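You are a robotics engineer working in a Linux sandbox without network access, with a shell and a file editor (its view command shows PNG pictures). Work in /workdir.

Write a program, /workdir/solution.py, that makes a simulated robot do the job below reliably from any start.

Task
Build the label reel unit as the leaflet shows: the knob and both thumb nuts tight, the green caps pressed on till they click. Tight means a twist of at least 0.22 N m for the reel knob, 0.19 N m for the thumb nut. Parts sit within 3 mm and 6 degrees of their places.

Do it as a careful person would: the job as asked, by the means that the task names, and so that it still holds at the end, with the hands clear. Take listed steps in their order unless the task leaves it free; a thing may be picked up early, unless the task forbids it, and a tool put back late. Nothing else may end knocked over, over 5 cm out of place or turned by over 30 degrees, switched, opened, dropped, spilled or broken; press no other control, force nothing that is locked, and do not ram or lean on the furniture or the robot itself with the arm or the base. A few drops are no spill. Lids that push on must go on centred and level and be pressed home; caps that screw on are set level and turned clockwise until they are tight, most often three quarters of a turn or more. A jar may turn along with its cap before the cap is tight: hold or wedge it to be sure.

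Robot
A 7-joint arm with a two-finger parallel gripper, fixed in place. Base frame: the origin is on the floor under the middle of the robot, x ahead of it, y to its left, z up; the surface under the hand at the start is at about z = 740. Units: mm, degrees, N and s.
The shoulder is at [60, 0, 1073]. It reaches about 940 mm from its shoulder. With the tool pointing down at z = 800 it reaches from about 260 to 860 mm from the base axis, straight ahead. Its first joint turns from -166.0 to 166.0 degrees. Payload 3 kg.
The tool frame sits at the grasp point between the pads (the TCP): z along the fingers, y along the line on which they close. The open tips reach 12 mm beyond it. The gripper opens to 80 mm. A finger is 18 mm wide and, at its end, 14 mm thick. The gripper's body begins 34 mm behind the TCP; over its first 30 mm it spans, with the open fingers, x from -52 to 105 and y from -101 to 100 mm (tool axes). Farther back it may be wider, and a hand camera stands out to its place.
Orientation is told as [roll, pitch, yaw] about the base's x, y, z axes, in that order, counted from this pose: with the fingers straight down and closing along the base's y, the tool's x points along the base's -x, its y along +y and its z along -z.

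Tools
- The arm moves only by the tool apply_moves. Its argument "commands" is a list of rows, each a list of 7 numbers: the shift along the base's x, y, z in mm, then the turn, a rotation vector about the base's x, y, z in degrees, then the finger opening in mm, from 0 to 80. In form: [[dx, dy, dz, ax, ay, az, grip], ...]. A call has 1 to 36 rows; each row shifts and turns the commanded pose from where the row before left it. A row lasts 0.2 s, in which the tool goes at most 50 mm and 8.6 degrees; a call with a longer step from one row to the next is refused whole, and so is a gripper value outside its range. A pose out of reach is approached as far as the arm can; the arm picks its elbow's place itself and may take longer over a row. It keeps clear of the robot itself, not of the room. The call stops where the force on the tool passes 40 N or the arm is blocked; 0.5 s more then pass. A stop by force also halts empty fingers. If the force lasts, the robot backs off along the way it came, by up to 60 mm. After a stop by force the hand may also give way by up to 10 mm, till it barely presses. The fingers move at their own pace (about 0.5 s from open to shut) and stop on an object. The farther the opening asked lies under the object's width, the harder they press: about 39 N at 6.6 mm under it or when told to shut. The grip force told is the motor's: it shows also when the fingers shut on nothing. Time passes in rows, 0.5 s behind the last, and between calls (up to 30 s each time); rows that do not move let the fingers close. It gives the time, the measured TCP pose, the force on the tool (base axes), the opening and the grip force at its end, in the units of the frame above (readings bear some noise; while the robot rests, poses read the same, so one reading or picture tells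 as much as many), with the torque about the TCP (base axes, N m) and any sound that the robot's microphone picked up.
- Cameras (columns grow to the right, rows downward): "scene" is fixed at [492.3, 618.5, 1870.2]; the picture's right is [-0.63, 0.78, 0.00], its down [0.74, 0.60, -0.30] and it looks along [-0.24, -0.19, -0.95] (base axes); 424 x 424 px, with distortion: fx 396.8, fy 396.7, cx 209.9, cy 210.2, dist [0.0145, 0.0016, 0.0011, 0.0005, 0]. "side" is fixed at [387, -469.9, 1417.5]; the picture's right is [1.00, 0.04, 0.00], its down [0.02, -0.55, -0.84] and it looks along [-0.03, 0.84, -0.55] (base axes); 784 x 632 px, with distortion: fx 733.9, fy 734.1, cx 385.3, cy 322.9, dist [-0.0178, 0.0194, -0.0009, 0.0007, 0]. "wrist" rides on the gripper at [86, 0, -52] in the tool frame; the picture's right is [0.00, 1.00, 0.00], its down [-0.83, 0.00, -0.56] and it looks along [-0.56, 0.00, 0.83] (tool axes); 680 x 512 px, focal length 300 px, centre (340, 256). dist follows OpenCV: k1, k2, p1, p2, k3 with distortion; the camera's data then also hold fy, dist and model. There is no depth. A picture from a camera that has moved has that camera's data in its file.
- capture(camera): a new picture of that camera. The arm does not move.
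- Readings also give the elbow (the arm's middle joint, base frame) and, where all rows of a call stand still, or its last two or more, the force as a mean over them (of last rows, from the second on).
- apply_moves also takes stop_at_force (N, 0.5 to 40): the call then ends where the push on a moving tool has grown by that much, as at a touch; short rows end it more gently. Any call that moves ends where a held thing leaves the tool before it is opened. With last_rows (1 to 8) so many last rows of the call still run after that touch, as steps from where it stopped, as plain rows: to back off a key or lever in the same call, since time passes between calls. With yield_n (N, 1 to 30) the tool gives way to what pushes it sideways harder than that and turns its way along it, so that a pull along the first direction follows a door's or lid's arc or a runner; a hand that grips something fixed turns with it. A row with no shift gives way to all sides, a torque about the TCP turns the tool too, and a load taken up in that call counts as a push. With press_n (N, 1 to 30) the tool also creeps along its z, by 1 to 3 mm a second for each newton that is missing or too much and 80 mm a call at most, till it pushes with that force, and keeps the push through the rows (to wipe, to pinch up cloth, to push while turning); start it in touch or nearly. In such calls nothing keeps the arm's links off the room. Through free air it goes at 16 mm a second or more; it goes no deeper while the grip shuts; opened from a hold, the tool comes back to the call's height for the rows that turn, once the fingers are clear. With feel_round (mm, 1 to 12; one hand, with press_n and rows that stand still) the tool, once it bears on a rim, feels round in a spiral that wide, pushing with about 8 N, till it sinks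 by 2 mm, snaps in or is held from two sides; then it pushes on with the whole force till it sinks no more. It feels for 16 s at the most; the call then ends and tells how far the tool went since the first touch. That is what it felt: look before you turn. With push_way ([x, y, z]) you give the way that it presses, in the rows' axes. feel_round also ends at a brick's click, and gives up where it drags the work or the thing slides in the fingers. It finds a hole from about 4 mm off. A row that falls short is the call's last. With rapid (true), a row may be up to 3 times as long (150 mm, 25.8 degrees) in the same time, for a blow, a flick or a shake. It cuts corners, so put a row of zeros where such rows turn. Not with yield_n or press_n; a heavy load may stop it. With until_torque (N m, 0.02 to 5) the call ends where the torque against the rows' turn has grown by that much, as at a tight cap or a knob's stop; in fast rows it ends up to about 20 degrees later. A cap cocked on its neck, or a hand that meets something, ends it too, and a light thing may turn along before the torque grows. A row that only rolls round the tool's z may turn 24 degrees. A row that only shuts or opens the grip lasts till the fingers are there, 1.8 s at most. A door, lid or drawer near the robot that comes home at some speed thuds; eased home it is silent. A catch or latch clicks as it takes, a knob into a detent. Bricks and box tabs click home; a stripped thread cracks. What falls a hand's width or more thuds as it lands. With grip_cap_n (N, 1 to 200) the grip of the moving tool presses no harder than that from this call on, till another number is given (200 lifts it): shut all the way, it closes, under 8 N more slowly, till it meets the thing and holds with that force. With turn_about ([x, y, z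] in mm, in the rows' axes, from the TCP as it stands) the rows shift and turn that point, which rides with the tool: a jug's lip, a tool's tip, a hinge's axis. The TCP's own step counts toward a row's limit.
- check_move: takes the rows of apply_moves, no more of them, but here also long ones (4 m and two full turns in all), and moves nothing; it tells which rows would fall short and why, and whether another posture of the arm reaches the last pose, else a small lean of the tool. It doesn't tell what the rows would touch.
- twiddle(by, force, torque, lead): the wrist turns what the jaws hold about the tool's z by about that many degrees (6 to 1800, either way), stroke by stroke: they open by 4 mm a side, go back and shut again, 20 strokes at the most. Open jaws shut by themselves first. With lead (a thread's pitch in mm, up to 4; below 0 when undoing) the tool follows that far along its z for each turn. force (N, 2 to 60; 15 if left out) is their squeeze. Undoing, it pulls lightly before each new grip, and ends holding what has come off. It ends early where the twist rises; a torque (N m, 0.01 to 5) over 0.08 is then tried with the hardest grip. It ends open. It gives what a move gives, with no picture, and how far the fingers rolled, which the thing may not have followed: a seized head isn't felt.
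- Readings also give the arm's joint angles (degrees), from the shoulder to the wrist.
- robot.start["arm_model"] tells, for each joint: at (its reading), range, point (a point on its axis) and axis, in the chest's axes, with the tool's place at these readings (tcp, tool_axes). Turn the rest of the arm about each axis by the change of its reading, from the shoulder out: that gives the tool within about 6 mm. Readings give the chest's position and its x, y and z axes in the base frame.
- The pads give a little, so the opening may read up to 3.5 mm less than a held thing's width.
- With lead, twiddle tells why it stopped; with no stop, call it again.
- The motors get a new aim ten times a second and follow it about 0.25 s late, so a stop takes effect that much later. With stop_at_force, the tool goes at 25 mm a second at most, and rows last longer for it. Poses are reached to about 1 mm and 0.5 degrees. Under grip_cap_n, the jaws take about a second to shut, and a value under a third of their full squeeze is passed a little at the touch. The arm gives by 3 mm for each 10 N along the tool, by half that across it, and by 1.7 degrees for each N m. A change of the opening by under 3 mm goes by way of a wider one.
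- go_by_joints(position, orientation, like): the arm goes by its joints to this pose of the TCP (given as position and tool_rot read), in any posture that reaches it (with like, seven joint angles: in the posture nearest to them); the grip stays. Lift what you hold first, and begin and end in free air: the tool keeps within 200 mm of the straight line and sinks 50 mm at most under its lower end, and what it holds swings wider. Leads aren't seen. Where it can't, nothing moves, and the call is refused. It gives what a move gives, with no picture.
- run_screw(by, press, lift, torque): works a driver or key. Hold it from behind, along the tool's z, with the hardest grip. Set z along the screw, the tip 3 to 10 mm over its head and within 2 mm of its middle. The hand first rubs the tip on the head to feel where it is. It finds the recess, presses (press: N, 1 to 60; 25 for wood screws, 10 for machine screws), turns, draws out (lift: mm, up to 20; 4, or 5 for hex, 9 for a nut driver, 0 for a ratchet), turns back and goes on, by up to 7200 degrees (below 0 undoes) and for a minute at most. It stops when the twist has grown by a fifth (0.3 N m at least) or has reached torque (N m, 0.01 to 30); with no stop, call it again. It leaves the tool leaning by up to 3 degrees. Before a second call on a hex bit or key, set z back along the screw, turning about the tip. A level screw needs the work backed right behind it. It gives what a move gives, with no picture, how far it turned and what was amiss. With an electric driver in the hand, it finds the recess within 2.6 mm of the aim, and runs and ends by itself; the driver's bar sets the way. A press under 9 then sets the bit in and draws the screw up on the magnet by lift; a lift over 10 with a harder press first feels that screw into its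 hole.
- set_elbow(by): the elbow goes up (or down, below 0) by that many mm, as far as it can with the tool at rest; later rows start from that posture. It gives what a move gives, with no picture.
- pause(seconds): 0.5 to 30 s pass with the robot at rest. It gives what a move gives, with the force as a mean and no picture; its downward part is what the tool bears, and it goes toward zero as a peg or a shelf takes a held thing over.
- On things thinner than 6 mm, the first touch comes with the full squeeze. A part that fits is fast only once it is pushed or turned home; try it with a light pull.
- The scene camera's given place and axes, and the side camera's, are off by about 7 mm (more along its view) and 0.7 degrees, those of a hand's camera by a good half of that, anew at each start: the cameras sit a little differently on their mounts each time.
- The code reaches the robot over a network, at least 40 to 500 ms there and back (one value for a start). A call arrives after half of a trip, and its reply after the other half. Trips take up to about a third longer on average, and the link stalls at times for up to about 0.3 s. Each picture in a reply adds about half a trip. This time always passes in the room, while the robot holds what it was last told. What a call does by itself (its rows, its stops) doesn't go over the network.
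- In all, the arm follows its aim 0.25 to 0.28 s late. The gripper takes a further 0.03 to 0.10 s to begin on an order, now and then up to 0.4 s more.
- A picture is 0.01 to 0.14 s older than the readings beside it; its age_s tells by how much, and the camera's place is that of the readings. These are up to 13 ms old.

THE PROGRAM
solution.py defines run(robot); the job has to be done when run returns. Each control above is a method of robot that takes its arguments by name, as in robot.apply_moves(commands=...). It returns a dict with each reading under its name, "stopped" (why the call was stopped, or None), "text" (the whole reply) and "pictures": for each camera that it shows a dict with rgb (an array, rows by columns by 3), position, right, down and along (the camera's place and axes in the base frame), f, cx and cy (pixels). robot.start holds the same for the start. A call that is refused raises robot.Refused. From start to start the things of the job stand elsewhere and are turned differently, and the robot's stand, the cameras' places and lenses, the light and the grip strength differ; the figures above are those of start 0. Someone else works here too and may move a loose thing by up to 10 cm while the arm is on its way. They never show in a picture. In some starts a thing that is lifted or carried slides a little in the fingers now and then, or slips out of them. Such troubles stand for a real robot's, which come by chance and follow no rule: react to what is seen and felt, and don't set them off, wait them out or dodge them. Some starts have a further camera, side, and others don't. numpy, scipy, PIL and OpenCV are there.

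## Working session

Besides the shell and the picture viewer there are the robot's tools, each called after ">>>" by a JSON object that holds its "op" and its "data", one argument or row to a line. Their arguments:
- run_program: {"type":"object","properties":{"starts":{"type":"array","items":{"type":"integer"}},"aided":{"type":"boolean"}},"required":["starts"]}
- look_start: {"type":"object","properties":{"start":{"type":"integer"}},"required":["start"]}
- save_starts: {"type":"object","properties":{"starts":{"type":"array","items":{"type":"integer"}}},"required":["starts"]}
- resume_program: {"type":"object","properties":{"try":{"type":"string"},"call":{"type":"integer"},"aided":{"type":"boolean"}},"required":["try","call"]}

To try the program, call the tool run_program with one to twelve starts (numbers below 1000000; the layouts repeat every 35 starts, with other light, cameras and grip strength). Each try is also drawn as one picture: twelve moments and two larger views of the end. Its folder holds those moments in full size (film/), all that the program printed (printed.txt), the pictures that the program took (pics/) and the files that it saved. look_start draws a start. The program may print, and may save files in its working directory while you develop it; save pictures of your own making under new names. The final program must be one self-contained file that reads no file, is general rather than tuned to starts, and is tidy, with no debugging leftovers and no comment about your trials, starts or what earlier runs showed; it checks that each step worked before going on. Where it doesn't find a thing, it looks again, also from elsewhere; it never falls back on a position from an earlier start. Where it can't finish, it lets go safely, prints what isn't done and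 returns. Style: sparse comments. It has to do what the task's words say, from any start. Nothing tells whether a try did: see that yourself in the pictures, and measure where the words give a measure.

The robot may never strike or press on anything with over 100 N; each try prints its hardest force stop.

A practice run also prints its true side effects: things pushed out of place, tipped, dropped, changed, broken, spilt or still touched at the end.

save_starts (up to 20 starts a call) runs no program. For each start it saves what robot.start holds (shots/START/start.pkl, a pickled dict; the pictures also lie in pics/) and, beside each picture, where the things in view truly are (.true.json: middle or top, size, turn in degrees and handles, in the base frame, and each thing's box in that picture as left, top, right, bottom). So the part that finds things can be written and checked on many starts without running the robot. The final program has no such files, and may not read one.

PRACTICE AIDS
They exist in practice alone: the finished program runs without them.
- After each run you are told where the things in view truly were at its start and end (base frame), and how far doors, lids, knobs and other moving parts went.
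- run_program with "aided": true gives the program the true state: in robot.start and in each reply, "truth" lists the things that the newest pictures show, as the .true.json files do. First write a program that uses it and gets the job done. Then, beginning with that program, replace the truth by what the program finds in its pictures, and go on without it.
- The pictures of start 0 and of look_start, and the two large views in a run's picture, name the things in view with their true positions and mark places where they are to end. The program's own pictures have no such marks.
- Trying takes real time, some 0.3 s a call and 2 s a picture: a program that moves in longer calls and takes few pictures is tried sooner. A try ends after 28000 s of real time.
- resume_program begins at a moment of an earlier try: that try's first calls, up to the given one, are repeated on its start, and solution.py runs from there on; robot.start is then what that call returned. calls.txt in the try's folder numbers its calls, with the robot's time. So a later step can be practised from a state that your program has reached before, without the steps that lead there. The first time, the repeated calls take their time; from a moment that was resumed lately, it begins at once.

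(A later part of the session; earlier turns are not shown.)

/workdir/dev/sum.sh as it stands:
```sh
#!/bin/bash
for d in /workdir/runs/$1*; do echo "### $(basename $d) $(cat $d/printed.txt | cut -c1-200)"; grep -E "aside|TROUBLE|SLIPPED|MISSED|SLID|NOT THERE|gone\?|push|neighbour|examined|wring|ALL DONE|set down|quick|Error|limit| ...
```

>>> {"op": "run_program", "data": {
  "starts": [30,32,3,14,19,20,25,34,24,31],
  "aided": true
}}

```text
start 30: the program ran to its end; ended at 1545 s after 619 calls; force stops 0; side effects: lu guide1 on the floor; picture: runs/023_start30/film.png
truly, at the start (base frame, mm): spacer collar middle [669.0, 386.0, 747.0], turned 106.0 degrees; reel flange middle [322.0, 661.0, 751.0], turned 32.0 degrees; reel flange middle [210.0, 547.0, 751.0], turned 94.0 degrees; small label roll middle [544.0, 488.0, 770.0], turned 71.0 degrees; label sensor middle [134.0, 479.0, 763.0], turned -35.0 degrees; drive roller middle [781.0, 63.0, 772.0], turned -55.0 degrees; pressure roller middle [731.0, 78.0, 772.0], turned -173.0 degrees; guide roller middle [481.0, 134.0, 772.0], turned -162.0 degrees; guide roller middle [614.0, -15.0, 772.0], turned 39.0 degrees; bearing bar middle [378.0, 240.0, 747.0], turned -150.0 degrees; reel knob middle [385.0, 504.0, 750.0], turned 22.0 degrees; thumb nut middle [549.0, 25.0, 748.0], turned -4.0 degrees; thumb nut middle [430.0, 200.0, 748.0], turned -118.0 degrees; shaft cap middle [828.0, 387.0, 748.0], turned -86.0 degrees; shaft cap middle [515.0, 101.0, 748.0], turned -73.0 degrees
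truly, at the end (base frame, mm): spacer collar middle [448.0, 441.0, 767.0], turned 90.0 degrees; reel flange middle [449.0, 441.0, 849.0], turned 3.0 degrees; reel flange middle [448.0, 441.0, 785.0], turned 61.0 degrees; small label roll middle [447.0, 441.0, 808.0], turned 63.0 degrees; label sensor middle [404.0, 382.0, 783.0], turned -45.0 degrees; drive roller middle [502.0, 317.0, 794.0], turned 73.0 degrees; pressure roller middle [520.0, 298.0, 794.0], turned -45.0 degrees; guide roller middle [278.0, -24.0, 9.0], turned -18.0 degrees; guide roller middle [544.0, 388.0, 794.0], turned 69.0 degrees; bearing bar middle [378.0, 240.0, 747.0], turned -150.0 degrees; reel knob middle [448.0, 441.0, 870.0], turned -7.0 degrees; thumb nut middle [549.0, 25.0, 748.0], turned -4.0 degrees; thumb nut middle [430.0, 200.0, 748.0], turned -118.0 degrees; shaft cap middle [828.0, 387.0, 748.0], turned -86.0 degrees; shaft cap middle [532.0, 96.0, 748.0], turned -62.0 degrees; leaflet middle [676.0, 589.0, 873.0], turned -44.0 degrees
Stopped: the hand cannot get at the guide roller. Not done: guide roller, shaft cap, shaft cap, bearing bar, thumb nut, thumb nut

start 32: the program ran to its end; ended at 1932 s after 746 calls; force stops 0; side effects: none; picture: runs/023_start32/film.png
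truly, at the start (base frame, mm): spacer collar middle [422.0, 562.0, 747.0], turned 57.0 degrees; reel flange middle [219.0, 407.0, 751.0], turned -121.0 degrees; reel flange middle [145.0, 538.0, 751.0], turned 145.0 degrees; small label roll middle [214.0, 633.0, 770.0], turned -130.0 degrees; label sensor middle [294.0, 308.0, 763.0], turned -175.0 degrees; drive roller middle [703.0, 306.0, 772.0], turned 82.0 degrees; pressure roller middle [548.0, 461.0, 772.0], turned -92.0 degrees; guide roller middle [803.0, 87.0, 772.0], turned 43.0 degrees; guide roller middle [375.0, 180.0, 772.0], turned -56.0 degrees; bearing bar middle [426.0, 286.0, 747.0], turned 131.0 degrees; reel knob middle [316.0, 557.0, 750.0], turned -91.0 degrees; thumb nut middle [860.0, 102.0, 748.0], turned -21.0 degrees; thumb nut middle [793.0, 299.0, 748.0], turned 124.0 degrees; shaft cap middle [613.0, 404.0, 748.0], turned 76.0 degrees; shaft cap middle [463.0, 98.0, 748.0], turned 142.0 degrees
truly, at the end (base frame, mm): spacer collar middle [448.0, 442.0, 767.0], turned 38.0 degrees; reel flange middle [448.0, 441.0, 785.0], turned -150.0 degrees; reel flange middle [449.0, 441.0, 849.0], turned 107.0 degrees; small label roll middle [448.0, 442.0, 808.0], turned -160.0 degrees; label sensor middle [404.0, 382.0, 783.0], turned 135.0 degrees; drive roller middle [502.0, 317.0, 794.0], turned 180.0 degrees; pressure roller middle [520.0, 298.0, 794.0], turned -31.0 degrees; guide roller middle [594.0, 339.0, 794.0], turned 81.0 degrees; guide roller middle [544.0, 389.0, 794.0], turned -56.0 degrees; bearing bar middle [511.0, 308.0, 835.0], turned -45.0 degrees; reel knob middle [448.0, 441.0, 870.0], turned -149.0 degrees; thumb nut middle [545.0, 274.0, 850.0], turned -5.0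 degrees; thumb nut middle [477.0, 342.0, 850.0], turned 132.0 degrees; shaft cap middle [593.0, 339.0, 835.0], turned 47.0 degrees; shaft cap middle [544.0, 388.0, 835.0], turned 143.0 degrees; roller tray middle [699.0, 204.0, 750.0], turned -45.0 degrees

start 3: the program ran to its end; ended at 1456 s after 463 calls; force stops 0; side effects: none; picture: runs/023_start3/film.png
truly, at the start (base frame, mm): spacer collar middle [362.0, 605.0, 747.0], turned -84.0 degrees; reel flange middle [285.0, 403.0, 751.0], turned -98.0 degrees; reel flange middle [186.0, 520.0, 751.0], turned 41.0 degrees; small label roll middle [421.0, 793.0, 770.0], turned 122.0 degrees; label sensor middle [376.0, 544.0, 763.0], turned 73.0 degrees; drive roller middle [844.0, 64.0, 772.0], turned 48.0 degrees; pressure roller middle [904.0, 240.0, 772.0], turned 50.0 degrees; guide roller middle [676.0, 213.0, 772.0], turned -99.0 degrees; guide roller middle [833.0, 370.0, 772.0], turned 43.0 degrees; bearing bar middle [383.0, 314.0, 747.0], turned -147.0 degrees; reel knob middle [375.0, 673.0, 750.0], turned -135.0 degrees; thumb nut middle [488.0, 301.0, 748.0], turned -56.0 degrees; thumb nut middle [452.0, 224.0, 748.0], turned -153.0 degrees; shaft cap middle [722.0, 363.0, 748.0], turned 141.0 degrees; shaft cap middle [495.0, 182.0, 748.0], turned -133.0 degrees
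truly, at the end (base frame, mm): spacer collar middle [483.0, 477.0, 767.0], turned -121.0 degrees; reel flange middle [484.0, 476.0, 785.0], turned -113.0 degrees; reel flange middle [484.0, 476.0, 849.0], turned 10.0 degrees; small label roll middle [484.0, 477.0, 808.0], turned 128.0 degrees; label sensor middle [439.0, 418.0, 783.0], turned 135.0 degrees; drive roller middle [538.0, 353.0, 794.0], turned 176.0 degrees; pressure roller middle [556.0, 334.0, 794.0], turned -32.0 degrees; guide roller middle [579.0, 424.0, 794.0], turned -92.0 degrees; guide roller middle [628.0, 374.0, 794.0], turned 125.0 degrees; bearing bar middle [546.0, 344.0, 835.0], turned 135.0 degrees; reel knob middle [484.0, 477.0, 870.0], turned 174.0 degrees; thumb nut middle [581.0, 309.0, 850.0], turned -90.0 degrees; thumb nut middle [512.0, 378.0, 850.0], turned -172.0 degrees; shaft cap middle [629.0, 374.0, 835.0], turned 112.0 degrees; shaft cap middle [579.0, 424.0, 835.0], turned -141.0 degrees; roller tray middle [735.0, 240.0, 750.0], turned -45.0 degrees

start 14: the program ran to its end; ended at 1437 s after 488 calls; force stops 0; side effects: none; picture: runs/023_start14/film.png
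truly, at the start (base frame, mm): spacer collar middle [51.0, 707.0, 747.0], turned -100.0 degrees; reel flange middle [302.0, 639.0, 751.0], turned 75.0 degrees; reel flange middle [216.0, 769.0, 751.0], turned 59.0 degrees; small label roll middle [505.0, 657.0, 770.0], turned -31.0 degrees; label sensor middle [165.0, 572.0, 763.0], turned 179.0 degrees; drive roller middle [420.0, 284.0, 772.0], turned -179.0 degrees; pressure roller middle [697.0, 194.0, 772.0], turned -84.0 degrees; guide roller middle [631.0, 504.0, 772.0], turned 46.0 degrees; guide roller middle [547.0, 437.0, 772.0], turned -58.0 degrees; bearing bar middle [270.0, 486.0, 747.0], turned -83.0 degrees; reel knob middle [353.0, 824.0, 750.0], turned -37.0 degrees; thumb nut middle [574.0, 314.0, 753.0], turned -140.0 degrees; thumb nut middle [801.0, 263.0, 748.0], turned -173.0 degrees; shaft cap middle [640.0, 579.0, 748.0], turned -166.0 degrees; shaft cap middle [400.0, 414.0, 748.0], turned -129.0 degrees
truly, at the end (base frame, mm): spacer collar middle [413.0, 618.0, 767.0], turned -143.0 degrees; reel flange middle [413.0, 618.0, 849.0], turned -7.0 degrees; reel flange middle [413.0, 618.0, 785.0], turned 29.0 degrees; small label roll middle [413.0, 617.0, 808.0], turned -38.0 degrees; label sensor middle [369.0, 559.0, 783.0], turned 136.0 degrees; drive roller middle [467.0, 493.0, 794.0], turned 113.0 degrees; pressure roller middle [484.0, 475.0, 794.0], turned 36.0 degrees; guide roller middle [508.0, 565.0, 794.0], turned 31.0 degrees; guide roller middle [558.0, 516.0, 794.0], turned 17.0 degrees; bearing bar middle [475.0, 485.0, 835.0], turned 135.0 degrees; reel knob middle [413.0, 618.0, 870.0], turned -145.0 degrees; thumb nut middle [510.0, 450.0, 850.0], turned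 -153.0 degrees; thumb nut middle [441.0, 519.0, 850.0], turned -180.0 degrees; shaft cap middle [558.0, 515.0, 835.0], turned -75.0 degrees; shaft cap middle [508.0, 565.0, 835.0], turned -166.0 degrees; small parts tray middle [565.0, 304.0, 744.0], turned -34.0 degrees

start 19: the program ran to its end; ended at 1420 s after 513 calls; force stops 0; side effects: none; picture: runs/023_start19/film.png
truly, at the start (base frame, mm): spacer collar middle [773.0, 35.0, 747.0], turned -88.0 degrees; reel flange middle [476.0, -107.0, 751.0], turned -45.0 degrees; reel flange middle [469.0, 321.0, 751.0], turned 94.0 degrees; small label roll middle [707.0, 226.0, 770.0], turned -83.0 degrees; label sensor middle [485.0, 83.0, 763.0], turned -174.0 degrees; drive roller middle [790.0, -60.0, 772.0], turned -169.0 degrees; pressure roller middle [444.0, -376.0, 772.0], turned -36.0 degrees; guide roller middle [870.0, -390.0, 772.0], turned -132.0 degrees; guide roller middle [806.0, -117.0, 772.0], turned 163.0 degrees; bearing bar middle [480.0, 10.0, 747.0], turned 176.0 degrees; reel knob middle [598.0, 130.0, 750.0], turned -8.0 degrees; thumb nut middle [579.0, -246.0, 753.0], turned 88.0 degrees; thumb nut middle [482.0, -242.0, 748.0], turned -56.0 degrees; shaft cap middle [648.0, -469.0, 748.0], turned -11.0 degrees; shaft cap middle [490.0, -375.0, 748.0], turned 57.0 degrees; small parts tray middle [564.0, -302.0, 744.0], turned -90.0 degrees
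truly, at the end (base frame, mm): spacer collar middle [679.0, 46.0, 767.0], turned -58.0 degrees; reel flange middle [679.0, 45.0, 849.0], turned -31.0 degrees; reel flange middle [679.0, 45.0, 785.0], turned 42.0 degrees; small label roll middle [677.0, 45.0, 808.0], turned -105.0 degrees; label sensor middle [606.0, 35.0, 783.0], turned 90.0 degrees; drive roller middle [629.0, -81.0, 794.0], turned 138.0 degrees; pressure roller middle [630.0, -106.0, 794.0], turned 85.0 degrees; guide roller middle [710.0, -130.0, 794.0], turned 2.0 degrees; guide roller middle [709.0, -60.0, 794.0], turned 119.0 degrees; bearing bar middle [629.0, -94.0, 835.0], turned 90.0 degrees; reel knob middle [679.0, 45.0, 870.0], turned 15.0 degrees; thumb nut middle [629.0, -142.0, 850.0], turned 51.0 degrees; thumb nut middle [629.0, -45.0, 850.0], turned -49.0 degrees; shaft cap middle [709.0, -60.0, 835.0], turned 4.0 degrees; shaft cap middle [709.0, -130.0, 835.0], turned 47.0 degrees; roller tray middle [689.0, -300.0, 750.0], turned -90.0 degrees

start 20: the program ran to its end; ended at 1162 s after 424 calls; force stops 0; side effects: none; picture: runs/023_start20/film.png
truly, at the start (base frame, mm): spacer collar middle [308.0, 836.0, 747.0], turned 2.0 degrees; reel flange middle [318.0, 709.0, 751.0], turned 61.0 degrees; reel flange middle [26.0, 592.0, 751.0], turned 77.0 degrees; small label roll middle [145.0, 681.0, 770.0], turned 108.0 degrees; label sensor middle [113.0, 529.0, 763.0], turned 88.0 degrees; drive roller middle [791.0, 369.0, 772.0], turned -122.0 degrees; pressure roller middle [761.0, 330.0, 772.0], turned -137.0 degrees; guide roller middle [606.0, 433.0, 772.0], turned -110.0 degrees; guide roller middle [503.0, 524.0, 772.0], turned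 46.0 degrees; bearing bar middle [281.0, 392.0, 747.0], turned -120.0 degrees; reel knob middle [220.0, 587.0, 750.0], turned -13.0 degrees; thumb nut middle [668.0, 352.0, 748.0], turned 135.0 degrees; thumb nut middle [457.0, 581.0, 748.0], turned 165.0 degrees; shaft cap middle [365.0, 327.0, 748.0], turned 84.0 degrees; shaft cap middle [496.0, 123.0, 748.0], turned 124.0 degrees
truly, at the end (base frame, mm): spacer collar middle [342.0, 547.0, 767.0], turned 122.0 degrees; reel flange middle [342.0, 547.0, 785.0], turned 39.0 degrees; reel flange middle [342.0, 547.0, 849.0], turned 31.0 degrees; small label roll middle [341.0, 546.0, 808.0], turned 71.0 degrees; label sensor middle [113.0, 529.0, 763.0], turned 88.0 degrees; drive roller middle [396.0, 423.0, 794.0], turned -84.0 degrees; pressure roller middle [413.0, 405.0, 794.0], turned -47.0 degrees; guide roller middle [606.0, 433.0, 772.0], turned -110.0 degrees; guide roller middle [503.0, 524.0, 772.0], turned 46.0 degrees; bearing bar middle [281.0, 392.0, 747.0], turned -120.0 degrees; reel knob middle [342.0, 547.0, 870.0], turned -8.0 degrees; thumb nut middle [668.0, 352.0, 748.0], turned 135.0 degrees; thumb nut middle [457.0, 581.0, 748.0], turned 165.0 degrees; shaft cap middle [365.0, 327.0, 748.0], turned 84.0 degrees; shaft cap middle [496.0, 123.0, 748.0], turned 124.0 degrees; leaflet middle [652.0, 595.0, 873.0], turned -50.0 degrees
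Stopped: the drive roller is nowhere to be seen. Not done: drive roller, label sensor, guide roller, guide roller, shaft cap, shaft cap, bearing bar, thumb nut, thumb nut

start 25: the program ran to its end; ended at 1523 s after 536 calls; force stops 0; side effects: none; picture: runs/023_start25/film.png
truly, at the start (base frame, mm): spacer collar middle [223.0, 591.0, 747.0], turned -95.0 degrees; reel flange middle [466.0, 259.0, 751.0], turned -49.0 degrees; reel flange middle [290.0, 447.0, 751.0], turned 75.0 degrees; small label roll middle [614.0, 413.0, 770.0], turned 60.0 degrees; label sensor middle [402.0, 594.0, 763.0], turned 84.0 degrees; drive roller middle [503.0, 174.0, 772.0], turned 23.0 degrees; pressure roller middle [588.0, 97.0, 777.0], turned -91.0 degrees; guide roller middle [535.0, 141.0, 772.0], turned 19.0 degrees; guide roller middle [568.0, 163.0, 772.0], turned 21.0 degrees; bearing bar middle [457.0, 132.0, 747.0], turned -39.0 degrees; reel knob middle [399.0, 491.0, 750.0], turned 178.0 degrees; thumb nut middle [365.0, 314.0, 748.0], turned -163.0 degrees; thumb nut middle [714.0, 307.0, 748.0], turned 7.0 degrees; shaft cap middle [835.0, 291.0, 748.0], turned -120.0 degrees; shaft cap middle [542.0, 58.0, 748.0], turned 31.0 degrees
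truly, at the end (base frame, mm): spacer collar middle [484.0, 406.0, 767.0], turned -124.0 degrees; reel flange middle [484.0, 405.0, 849.0], turned -57.0 degrees; reel flange middle [484.0, 406.0, 785.0], turned 60.0 degrees; small label roll middle [484.0, 405.0, 808.0], turned 74.0 degrees; label sensor middle [439.0, 348.0, 783.0], turned 135.0 degrees; drive roller middle [537.0, 281.0, 794.0], turned -98.0 degrees; pressure roller middle [555.0, 263.0, 794.0], turned 36.0 degrees; guide roller middle [579.0, 353.0, 794.0], turned 34.0 degrees; guide roller middle [629.0, 303.0, 794.0], turned 37.0 degrees; bearing bar middle [547.0, 272.0, 835.0], turned -45.0 degrees; reel knob middle [484.0, 406.0, 870.0], turned -123.0 degrees; thumb nut middle [581.0, 238.0, 850.0], turned 151.0 degrees; thumb nut middle [512.0, 307.0, 850.0], turned -20.0 degrees; shaft cap middle [629.0, 303.0, 835.0], turned -137.0 degrees; shaft cap middle [579.0, 353.0, 835.0], turned 30.0 degrees; roller tray middle [735.0, 169.0, 750.0], turned -45.0 degrees

start 34: the program ran to its end; ended at 1524 s after 505 calls; force stops 0; side effects: none; picture: runs/023_start34/film.png
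truly, at the start (base frame, mm): spacer collar middle [721.0, 389.0, 747.0], turned -104.0 degrees; reel flange middle [527.0, 30.0, 751.0], turned 45.0 degrees; reel flange middle [505.0, 361.0, 751.0], turned 134.0 degrees; small label roll middle [774.0, 25.0, 770.0], turned 15.0 degrees; label sensor middle [699.0, 198.0, 763.0], turned 61.0 degrees; drive roller middle [474.0, -128.0, 772.0], turned -30.0 degrees; pressure roller middle [669.0, -383.0, 772.0], turned 151.0 degrees; guide roller middle [669.0, -121.0, 772.0], turned 119.0 degrees; guide roller middle [534.0, -91.0, 772.0], turned 175.0 degrees; bearing bar middle [454.0, -294.0, 747.0], turned -101.0 degrees; reel knob middle [767.0, 211.0, 750.0], turned 86.0 degrees; thumb nut middle [576.0, -228.0, 753.0], turned 19.0 degrees; thumb nut middle [658.0, -439.0, 748.0], turned -49.0 degrees; shaft cap middle [625.0, -281.0, 748.0], turned 74.0 degrees; shaft cap middle [861.0, -330.0, 748.0], turned -126.0 degrees; small parts tray middle [564.0, -252.0, 744.0], turned -90.0 degrees
truly, at the end (base frame, mm): spacer collar middle [679.0, 95.0, 767.0], turned -131.0 degrees; reel flange middle [679.0, 96.0, 849.0], turned 15.0 degrees; reel flange middle [679.0, 96.0, 785.0], turned 97.0 degrees; small label roll middle [680.0, 96.0, 808.0], turned 22.0 degrees; label sensor middle [606.0, 86.0, 783.0], turned 90.0 degrees; drive roller middle [629.0, -30.0, 794.0], turned -105.0 degrees; pressure roller middle [629.0, -56.0, 794.0], turned -89.0 degrees; guide roller middle [709.0, -80.0, 794.0], turned 119.0 degrees; guide roller middle [709.0, -10.0, 794.0], turned 168.0 degrees; bearing bar middle [630.0, -43.0, 835.0], turned -90.0 degrees; reel knob middle [679.0, 95.0, 870.0], turned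 48.0 degrees; thumb nut middle [629.0, -92.0, 850.0], turned 11.0 degrees; thumb nut middle [629.0, 5.0, 850.0], turned -18.0 degrees; shaft cap middle [709.0, -10.0, 835.0], turned 45.0 degrees; shaft cap middle [709.0, -80.0, 835.0], turned -57.0 degrees; roller tray middle [689.0, -250.0, 750.0], turned -90.0 degrees

start 24: the program ran to its end; ended at 1561 s after 560 calls; force stops 0; side effects: none; picture: runs/023_start24/film.png
truly, at the start (base frame, mm): spacer collar middle [456.0, 691.0, 747.0], turned -102.0 degrees; reel flange middle [341.0, 446.0, 751.0], turned -163.0 degrees; reel flange middle [314.0, 658.0, 751.0], turned 159.0 degrees; small label roll middle [422.0, 554.0, 770.0], turned 66.0 degrees; label sensor middle [176.0, 543.0, 763.0], turned -142.0 degrees; drive roller middle [747.0, 386.0, 772.0], turned -40.0 degrees; pressure roller middle [802.0, 58.0, 772.0], turned 48.0 degrees; guide roller middle [715.0, 259.0, 772.0], turned 172.0 degrees; guide roller middle [699.0, 85.0, 772.0], turned -133.0 degrees; bearing bar middle [488.0, 311.0, 747.0], turned 101.0 degrees; reel knob middle [605.0, 581.0, 750.0], turned -52.0 degrees; thumb nut middle [767.0, 191.0, 748.0], turned 80.0 degrees; thumb nut middle [556.0, 226.0, 748.0], turned -27.0 degrees; shaft cap middle [631.0, 502.0, 748.0], turned 15.0 degrees; shaft cap middle [742.0, 483.0, 748.0], turned 144.0 degrees
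truly, at the end (base frame, mm): spacer collar middle [519.0, 512.0, 767.0], turned -102.0 degrees; reel flange middle [519.0, 512.0, 849.0], turned -179.0 degrees; reel flange middle [519.0, 512.0, 785.0], turned 136.0 degrees; small label roll middle [519.0, 513.0, 808.0], turned 81.0 degrees; label sensor middle [475.0, 453.0, 783.0], turned 134.0 degrees; drive roller middle [572.0, 388.0, 794.0], turned 66.0 degrees; pressure roller middle [591.0, 370.0, 794.0], turned 176.0 degrees; guide roller middle [664.0, 410.0, 794.0], turned -166.0 degrees; guide roller middle [615.0, 459.0, 794.0], turned -110.0 degrees; bearing bar middle [581.0, 379.0, 835.0], turned 135.0 degrees; reel knob middle [519.0, 512.0, 870.0], turned -45.0 degrees; thumb nut middle [616.0, 344.0, 850.0], turned 58.0 degrees; thumb nut middle [547.0, 413.0, 850.0], turned -33.0 degrees; shaft cap middle [664.0, 409.0, 835.0], turned -123.0 degrees; shaft cap middle [614.0, 459.0, 835.0], turned 145.0 degrees; roller tray middle [770.0, 275.0, 750.0], turned -45.0 degrees

start 31: the program ran to its end; ended at 1324 s after 475 calls; force stops 0; side effects: none; picture: runs/023_start31/film.png
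truly, at the start (base frame, mm): spacer collar middle [396.0, 667.0, 747.0], turned 146.0 degrees; reel flange middle [333.0, 466.0, 751.0], turned -170.0 degrees; reel flange middle [297.0, 632.0, 751.0], turned 46.0 degrees; small label roll middle [553.0, 470.0, 770.0], turned 67.0 degrees; label sensor middle [466.0, 595.0, 763.0], turned 91.0 degrees; drive roller middle [440.0, 213.0, 772.0], turned 38.0 degrees; pressure roller middle [777.0, 272.0, 772.0], turned 91.0 degrees; guide roller middle [812.0, 194.0, 772.0], turned -137.0 degrees; guide roller middle [595.0, 277.0, 772.0], turned -5.0 degrees; bearing bar middle [338.0, 291.0, 747.0], turned -153.0 degrees; reel knob middle [197.0, 419.0, 750.0], turned 21.0 degrees; thumb nut middle [599.0, 405.0, 748.0], turned -102.0 degrees; thumb nut middle [663.0, 336.0, 748.0], turned -4.0 degrees; shaft cap middle [556.0, 69.0, 748.0], turned -174.0 degrees; shaft cap middle [409.0, 275.0, 748.0], turned -20.0 degrees
truly, at the end (base frame, mm): spacer collar middle [449.0, 441.0, 767.0], turned 131.0 degrees; reel flange middle [448.0, 442.0, 849.0], turned 110.0 degrees; reel flange middle [448.0, 441.0, 785.0], turned 24.0 degrees; small label roll middle [449.0, 440.0, 808.0], turned 67.0 degrees; label sensor middle [404.0, 382.0, 783.0], turned 135.0 degrees; drive roller middle [502.0, 317.0, 794.0], turned 146.0 degrees; pressure roller middle [520.0, 299.0, 794.0], turned -156.0 degrees; guide roller middle [544.0, 388.0, 794.0], turned -121.0 degrees; guide roller middle [593.0, 339.0, 794.0], turned 2.0 degrees; bearing bar middle [511.0, 308.0, 835.0], turned 135.0 degrees; reel knob middle [448.0, 441.0, 870.0], turned -36.0 degrees; thumb nut middle [545.0, 274.0, 850.0], turned -133.0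 degrees; thumb nut middle [477.0, 342.0, 850.0], turned 36.0 degrees; shaft cap middle [544.0, 388.0, 835.0], turned 179.0 degrees; shaft cap middle [593.0, 339.0, 835.0], turned -42.0 degrees; roller tray middle [699.0, 204.0, 750.0], turned -45.0 degrees
```

```bash
cd /workdir; dev/sum.sh 023
```

```text
### 023_start14 
138|301|62   set down [-230.8 -6.1 -1.6] pitch 36.00 roll 116.94 lean 0.60
187|548|65   wring 0.35 grip 36.30
333|853|85   set down [45.7 -156.7 -4.6] pitch -10.00 roll 15.09 lean 0.30
437|1204|95   wring 0.32 grip 36.80
485|1432|97   wring 0.31 grip 36.90
488|1437|97 ALL DONE
### 023_start19 
75|157|48   SLIPPED [-346.6 -195.6 168.8] from [-350.2 -196.1 -9.0]
92|191|54   examined 0.97 [470.2 320.1 750.6] axis [0.0 -0.0 10.0] TRUE err [0.2 0.1 -0.4] tilt 0 vs 0
104|216|55     [ in row 14: the held thing left the tool; the commanded pose is now the measured on thud  ]
104|216|55   SLIPPED [-202.2 -50.3 167.8] from [-349.2 -195.0 -9.3]
121|251|62   examined 0.97 [529.1 282.0 751.0] axis [0.0 -0.0 10.0] TRUE err [-0.9 1.0 -0.0] tilt 0 vs 0
156|317|66   hold 0.29 [-0.5 0.0 6.5] 0.19 0.60 SLID
236|607|71   wring 0.40 grip 34.10
459|1192|104   wring 0.30 grip 34.30
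510|1416|106   wring 0.29 grip 34.20
513|1420|106 ALL DONE
### 023_start20 Stopped: the drive roller is nowhere to be seen. Not done: drive roller, label sensor, guide roller, guide roller, shaft cap, shaft cap, bearing bar, thumb nut, thumb nut
49|144|41     [ in row 31: the held thing left the tool; the commanded pose is now the measured on thud  ]
49|144|41   SLIPPED [-119.7 62.5 164.7] from [-302.4 195.7 -13.0]
66|186|43   examined 0.98 [340.9 651.2 747.2] axis [0.0 0.0 10.0] TRUE err [-0.1 0.2 0.2] tilt 0 vs 0
216|674|55   wring 0.39 grip 24.70
318|921|70   TROUBLE the drive roller is nowhere to be seen
370|1038|80   TROUBLE the drive roller is nowhere to be seen
422|1155|88   TROUBLE the drive roller is nowhere to be seen
### 023_start24 
37|64|41 == aside reel knob [-62.9 124.2 -9.5]
48|112|42   set down [-254.7 -105.1 -1.5] pitch -4.00 roll 58.19 lean 1.10
55|127|43 == aside shaft cap [103.0 151.8 -11.9]
66|148|44   MISSED tcp [103.8 151.7 -4.1] F [0.1 -0.1 0.2] Mz 0.01 w 31.40 0.00 
76|171|47   examined 1.03 [771.6 421.3 747.8] axis [-0.0 0.0 10.0] TRUE err [0.6 0.3 -0.2] tilt 0 vs 0
79|180|50   neighbour drive roller
87|194|51   set down [244.6 -180.6 37.0] pitch 0.00 roll 0.63 lean 0.20
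105|226|53   set down [-55.0 -179.0 -2.9] pitch -10.00 roll -0.67 lean 0.20
258|672|65   wring 0.43 grip 36.50
403|980|91   set down [-198.5 46.1 -1.3] pitch 4.00 roll -93.35 lean 0.72
499|1313|100   wring 0.29 grip 35.90
557|1557|102   wring 0.31 grip 36.40
560|1561|102 ALL DONE
### 023_start25 
177|520|50   wring 0.34 grip 38.50
182|528|50   gone? drive roller [503.0 174.0 772.3] -0.07 1.00
210|595|56   examined 0.98 [454.9 171.5 761.0] axis [-7.5 -5.9 3.0] TRUE err [-0.1 0.5 0.0] tilt 73 vs 73
218|614|60   set down [-156.5 -201.9 36.9] pitch 62.00 roll 15.27 lean 0.80
234|651|63   examined 0.91 [271.3 306.9 771.5] axis [-0.0 0.0 10.0] TRUE err [0.3 -0.1 -0.5] tilt 0 vs 0
314|814|73   hold 0.67 [-0.7 0.0 2.1] 0.20 0.91 SLID
355|897|80   gone? shaft cap [834.9 291.6 748.5] 0.00 1.00
449|1216|89   wring 0.32 grip 39.10
463|1240|91     [ in row 11: the held thing left the tool; the commanded pose is now the measured on thud  ]
463|1240|91   SLIPPED [-34.7 -95.2 138.3] from [-93.6 -134.2 -11.5]
480|1276|94   examined 1.01 [366.6 309.9 748.2] axis [0.0 -0.0 10.0] TRUE err [0.6 -0.1 0.2] tilt 0 vs 0
533|1518|96   wring 0.30 grip 39.20
536|1522|96 ALL DONE
### 023_start3 
178|548|52   wring 0.44 grip 40.20
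405|1204|86   wring 0.32 grip 39.90
460|1451|90   wring 0.32 grip 40.50
463|1456|90 ALL DONE
### 023_start30 Stopped: the hand cannot get at the guide roller. Not done: guide roller, shaft cap, shaft cap, bearing bar, thumb nut, thumb nut
48|106|41   SLIPPED [121.5 131.9 17.1] from [120.1 132.6 -13.0]
65|140|44   examined 0.99 [668.1 387.4 747.4] axis [0.0 0.0 10.0] TRUE err [0.1 -0.6 0.4] tilt 0 vs 0
141|278|52   SLIPPED [-304.4 78.6 170.1] from [-320.1 81.6 -9.0]
158|312|58   examined 0.95 [325.4 658.1 751.4] axis [0.0 -0.0 10.0] TRUE err [-0.6 0.1 0.4] tilt 0 vs 0
164|324|59   gone? reel flange [325.4 658.1 751.4] 0.06 1.00
196|385|69   set down [-205.8 20.2 -2.6] pitch 44.00 roll 62.77 lean 1.00
197|388|69     [ in row 9: the held thing left the tool; the commanded pose is now the measured one thud  ]
197|388|69   SLIPPED [-204.4 20.2 132.1] from [-164.2 14.7 -9.5]
214|423|72   examined 0.83 [511.7 583.0 751.6] axis [-0.0 0.0 -10.0] TRUE err [-0.3 -0.0 1.6] tilt 180 vs 180
225|442|91   set down [-284.1 69.6 3.3] pitch 54.00 roll 73.91 lean 111.20
241|496|97   examined 0.92 [363.0 596.3 750.7] axis [0.0 0.0 -10.0] TRUE err [-0.0 0.3 0.7] tilt 180 vs 180
249|514|131   set down [-284.5 67.7 3.3] pitch 54.00 roll 95.32 lean 111.30
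265|582|136   examined 0.93 [356.0 616.2 750.9] axis [0.0 0.0 -10.0] TRUE err [-0.0 0.2 0.9] tilt 180 vs 180
273|600|169   set down [-284.3 68.7 1.7] pitch 52.00 roll 86.36 lean 108.30
289|667|175   examined 0.95 [332.9 623.7 757.4] axis [8.3 -5.6 -0.0] TRUE err [-0.1 -0.3 0.4] tilt 90 vs 90
297|688|179   set down [-285.3 69.3 -0.6] pitch 50.00 roll 76.91 lean 10.10
313|724|183   examined 1.00 [341.2 624.5 750.2] axis [-0.0 0.0 10.0] TRUE err [0.2 -0.5 0.2] tilt 0 vs 0
321|739|185   set down [-279.0 67.6 -1.0] pitch 0.00 roll 1.76 lean 0.20
381|983|190   wring 0.36 grip 21.30
445|1116|198   SLIPPED [-316.3 -173.9 152.5] from [-324.0 -180.3 3.0]
462|1151|204   examined 1.08 [180.7 422.6 760.0] axis [7.5 -6.6 0.0] TRUE err [-0.3 -0.4 -0.0] tilt 90 vs 90
473|1175|208   set down [-232.8 -180.1 18.0] pitch 64.00 roll 65.77 lean 1.10
489|1210|213   examined 1.03 [199.6 414.5 763.1] axis [-0.0 0.0 10.0] TRUE err [-0.4 -0.5 0.1] tilt 0 vs 0
541|1308|218     [ in row 13: the held thing left the tool; the commanded pose is now the measured on thud  ]
541|1308|218   SLIPPED [125.6 -17.2 178.3] from [165.3 -178.9 12.0]
543|1312|218     [  thud, thud  ]
558|1345|228   examined 0.57 [488.0 288.2 762.2] axis [7.0 -7.1 0.0] TRUE err [-56.0 -99.8 -31.8] tilt 0 vs 90
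574|1402|246   examined 0.70 [709.4 435.0 748.6] axis [-7.2 6.9 0.0] TRUE err [165.4 47.0 -45.4] tilt 0 vs 90
577|1410|253   TROUBLE the hand cannot get at the guide roller
588|1442|260   examined 0.56 [707.8 437.0 748.4] axis [-7.2 6.9 0.0] TRUE err [163.8 49.0 -45.6] tilt 0 vs 90
588|1442|260   gone? guide roller [721.3 423.8 777.2] 0.15 0.98
597|1468|264   examined 0.06 [611.9 355.2 779.6] axis [0.0 -0.0 10.0] TRUE err [67.9 -32.8 -14.4] tilt 0 vs 0
597|1468|264   gone? guide roller [620.1 363.0 777.2] 0.13 0.74
606|1491|272   examined 0.70 [711.4 433.2 748.4] axis [7.2 -6.9 0.0] TRUE err [167.4 45.2 -45.6] tilt 0 vs 90
606|1491|280   TROUBLE the hand cannot get at the guide roller
617|1529|286   examined 0.67 [722.8 421.6 748.2] axis [-7.2 6.9 0.0] TRUE err [178.8 33.6 -45.8] tilt 0 vs 90
617|1529|293   TROUBLE the hand cannot get at the guide roller
### 023_start31 
37|60|40 == aside label sensor [-171.2 136.3 3.0]
48|107|42   set down [-280.0 -55.0 23.4] pitch -4.00 roll -10.59 lean 1.10
192|517|54   wring 0.36 grip 42.00
423|1088|85   wring 0.30 grip 41.90
472|1320|89   wring 0.33 grip 41.80
475|1324|89 ALL DONE
### 023_start32 
37|66|51 == aside bearing bar [18.7 -110.3 -13.0]
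48|119|55   set down [-228.7 -68.4 0.3] pitch 24.00 roll 43.09 lean 1.10
88|196|59   SLIPPED [-213.9 -169.0 25.3] from [-213.8 -171.0 -9.0]
105|234|66   examined 0.96 [218.4 408.0 751.6] axis [0.0 0.0 10.0] TRUE err [0.4 -0.0 0.6] tilt 0 vs 0
237|633|75   wring 0.39 grip 21.30
277|712|80   hold 0.32 [0.3 0.0 14.2] 0.60 0.64 SLID
416|999|98   SLIPPED [-204.3 -80.0 22.1] from [-205.3 -79.1 -13.0]
433|1041|119   examined 0.74 [291.5 467.4 746.8] axis [-0.8 -0.4 10.0] TRUE err [0.5 -0.6 -0.2] tilt 0 vs 5
468|1128|127   SLIPPED [268.7 156.0 143.7] from [269.6 158.2 -11.5]
485|1166|133   examined 0.84 [733.7 321.3 750.5] axis [0.0 -0.0 -10.0] TRUE err [-0.3 0.3 2.5] tilt 180 vs 180
496|1190|183   set down [414.8 -76.5 -1.3] pitch 50.00 roll 98.64 lean 104.80
512|1258|186   examined 0.90 [723.5 24.6 753.1] axis [2.0 -9.8 -0.0] TRUE err [0.5 -0.4 0.1] tilt 90 vs 90
520|1279|190   set down [413.2 -75.3 -3.5] pitch 48.00 roll 97.47 lean 12.10
536|1317|194   examined 0.98 [730.9 25.8 748.6] axis [0.0 -0.0 10.0] TRUE err [-0.1 -0.2 0.6] tilt 0 vs 0
604|1562|196   wring 0.27 grip 21.40
630|1606|196   quick turns
642|1628|200   set down [420.0 -5.0 -4.3] pitch -6.00 roll 0.27 lean 0.80
718|1887|202   wring 0.25 grip 21.60
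744|1929|202   quick turns
746|1932|202 ALL DONE
### 023_start34 
170|517|49   wring 0.34 grip 37.00
227|649|70   set down [-205.2 -4.9 22.3] pitch 30.00 roll 43.99 lean 0.20
245|693|73   set down [-229.3 -3.3 22.2] pitch -16.00 roll -46.16 lean 0.80
351|925|100   set down [197.0 116.7 -2.3] pitch -24.00 roll 45.08 lean 0.80
403|1037|106   NOT THERE [-2.7 5.5 1.1] [-33.6 48.9 -3.9 61.3 2.6 84.9 -0.7]
453|1278|109   wring 0.32 grip 37.00
502|1519|112   wring 0.33 grip 37.00
505|1524|112 ALL DONE
```

```bash
cd /workdir && wc -l dev/src/*.py && ls
```

```text
  111 dev/src/00_head.py
  140 dev/src/10_view.py
  104 dev/src/20_plate.py
  207 dev/src/30_arm.py
  231 dev/src/40_parts.py
  264 dev/src/50_bench.py
  190 dev/src/55_grasp.py
  344 dev/src/60_worker.py
  304 dev/src/70_build.py
 1895 total
dev
pics
runs
shots
solution.py
start0
```

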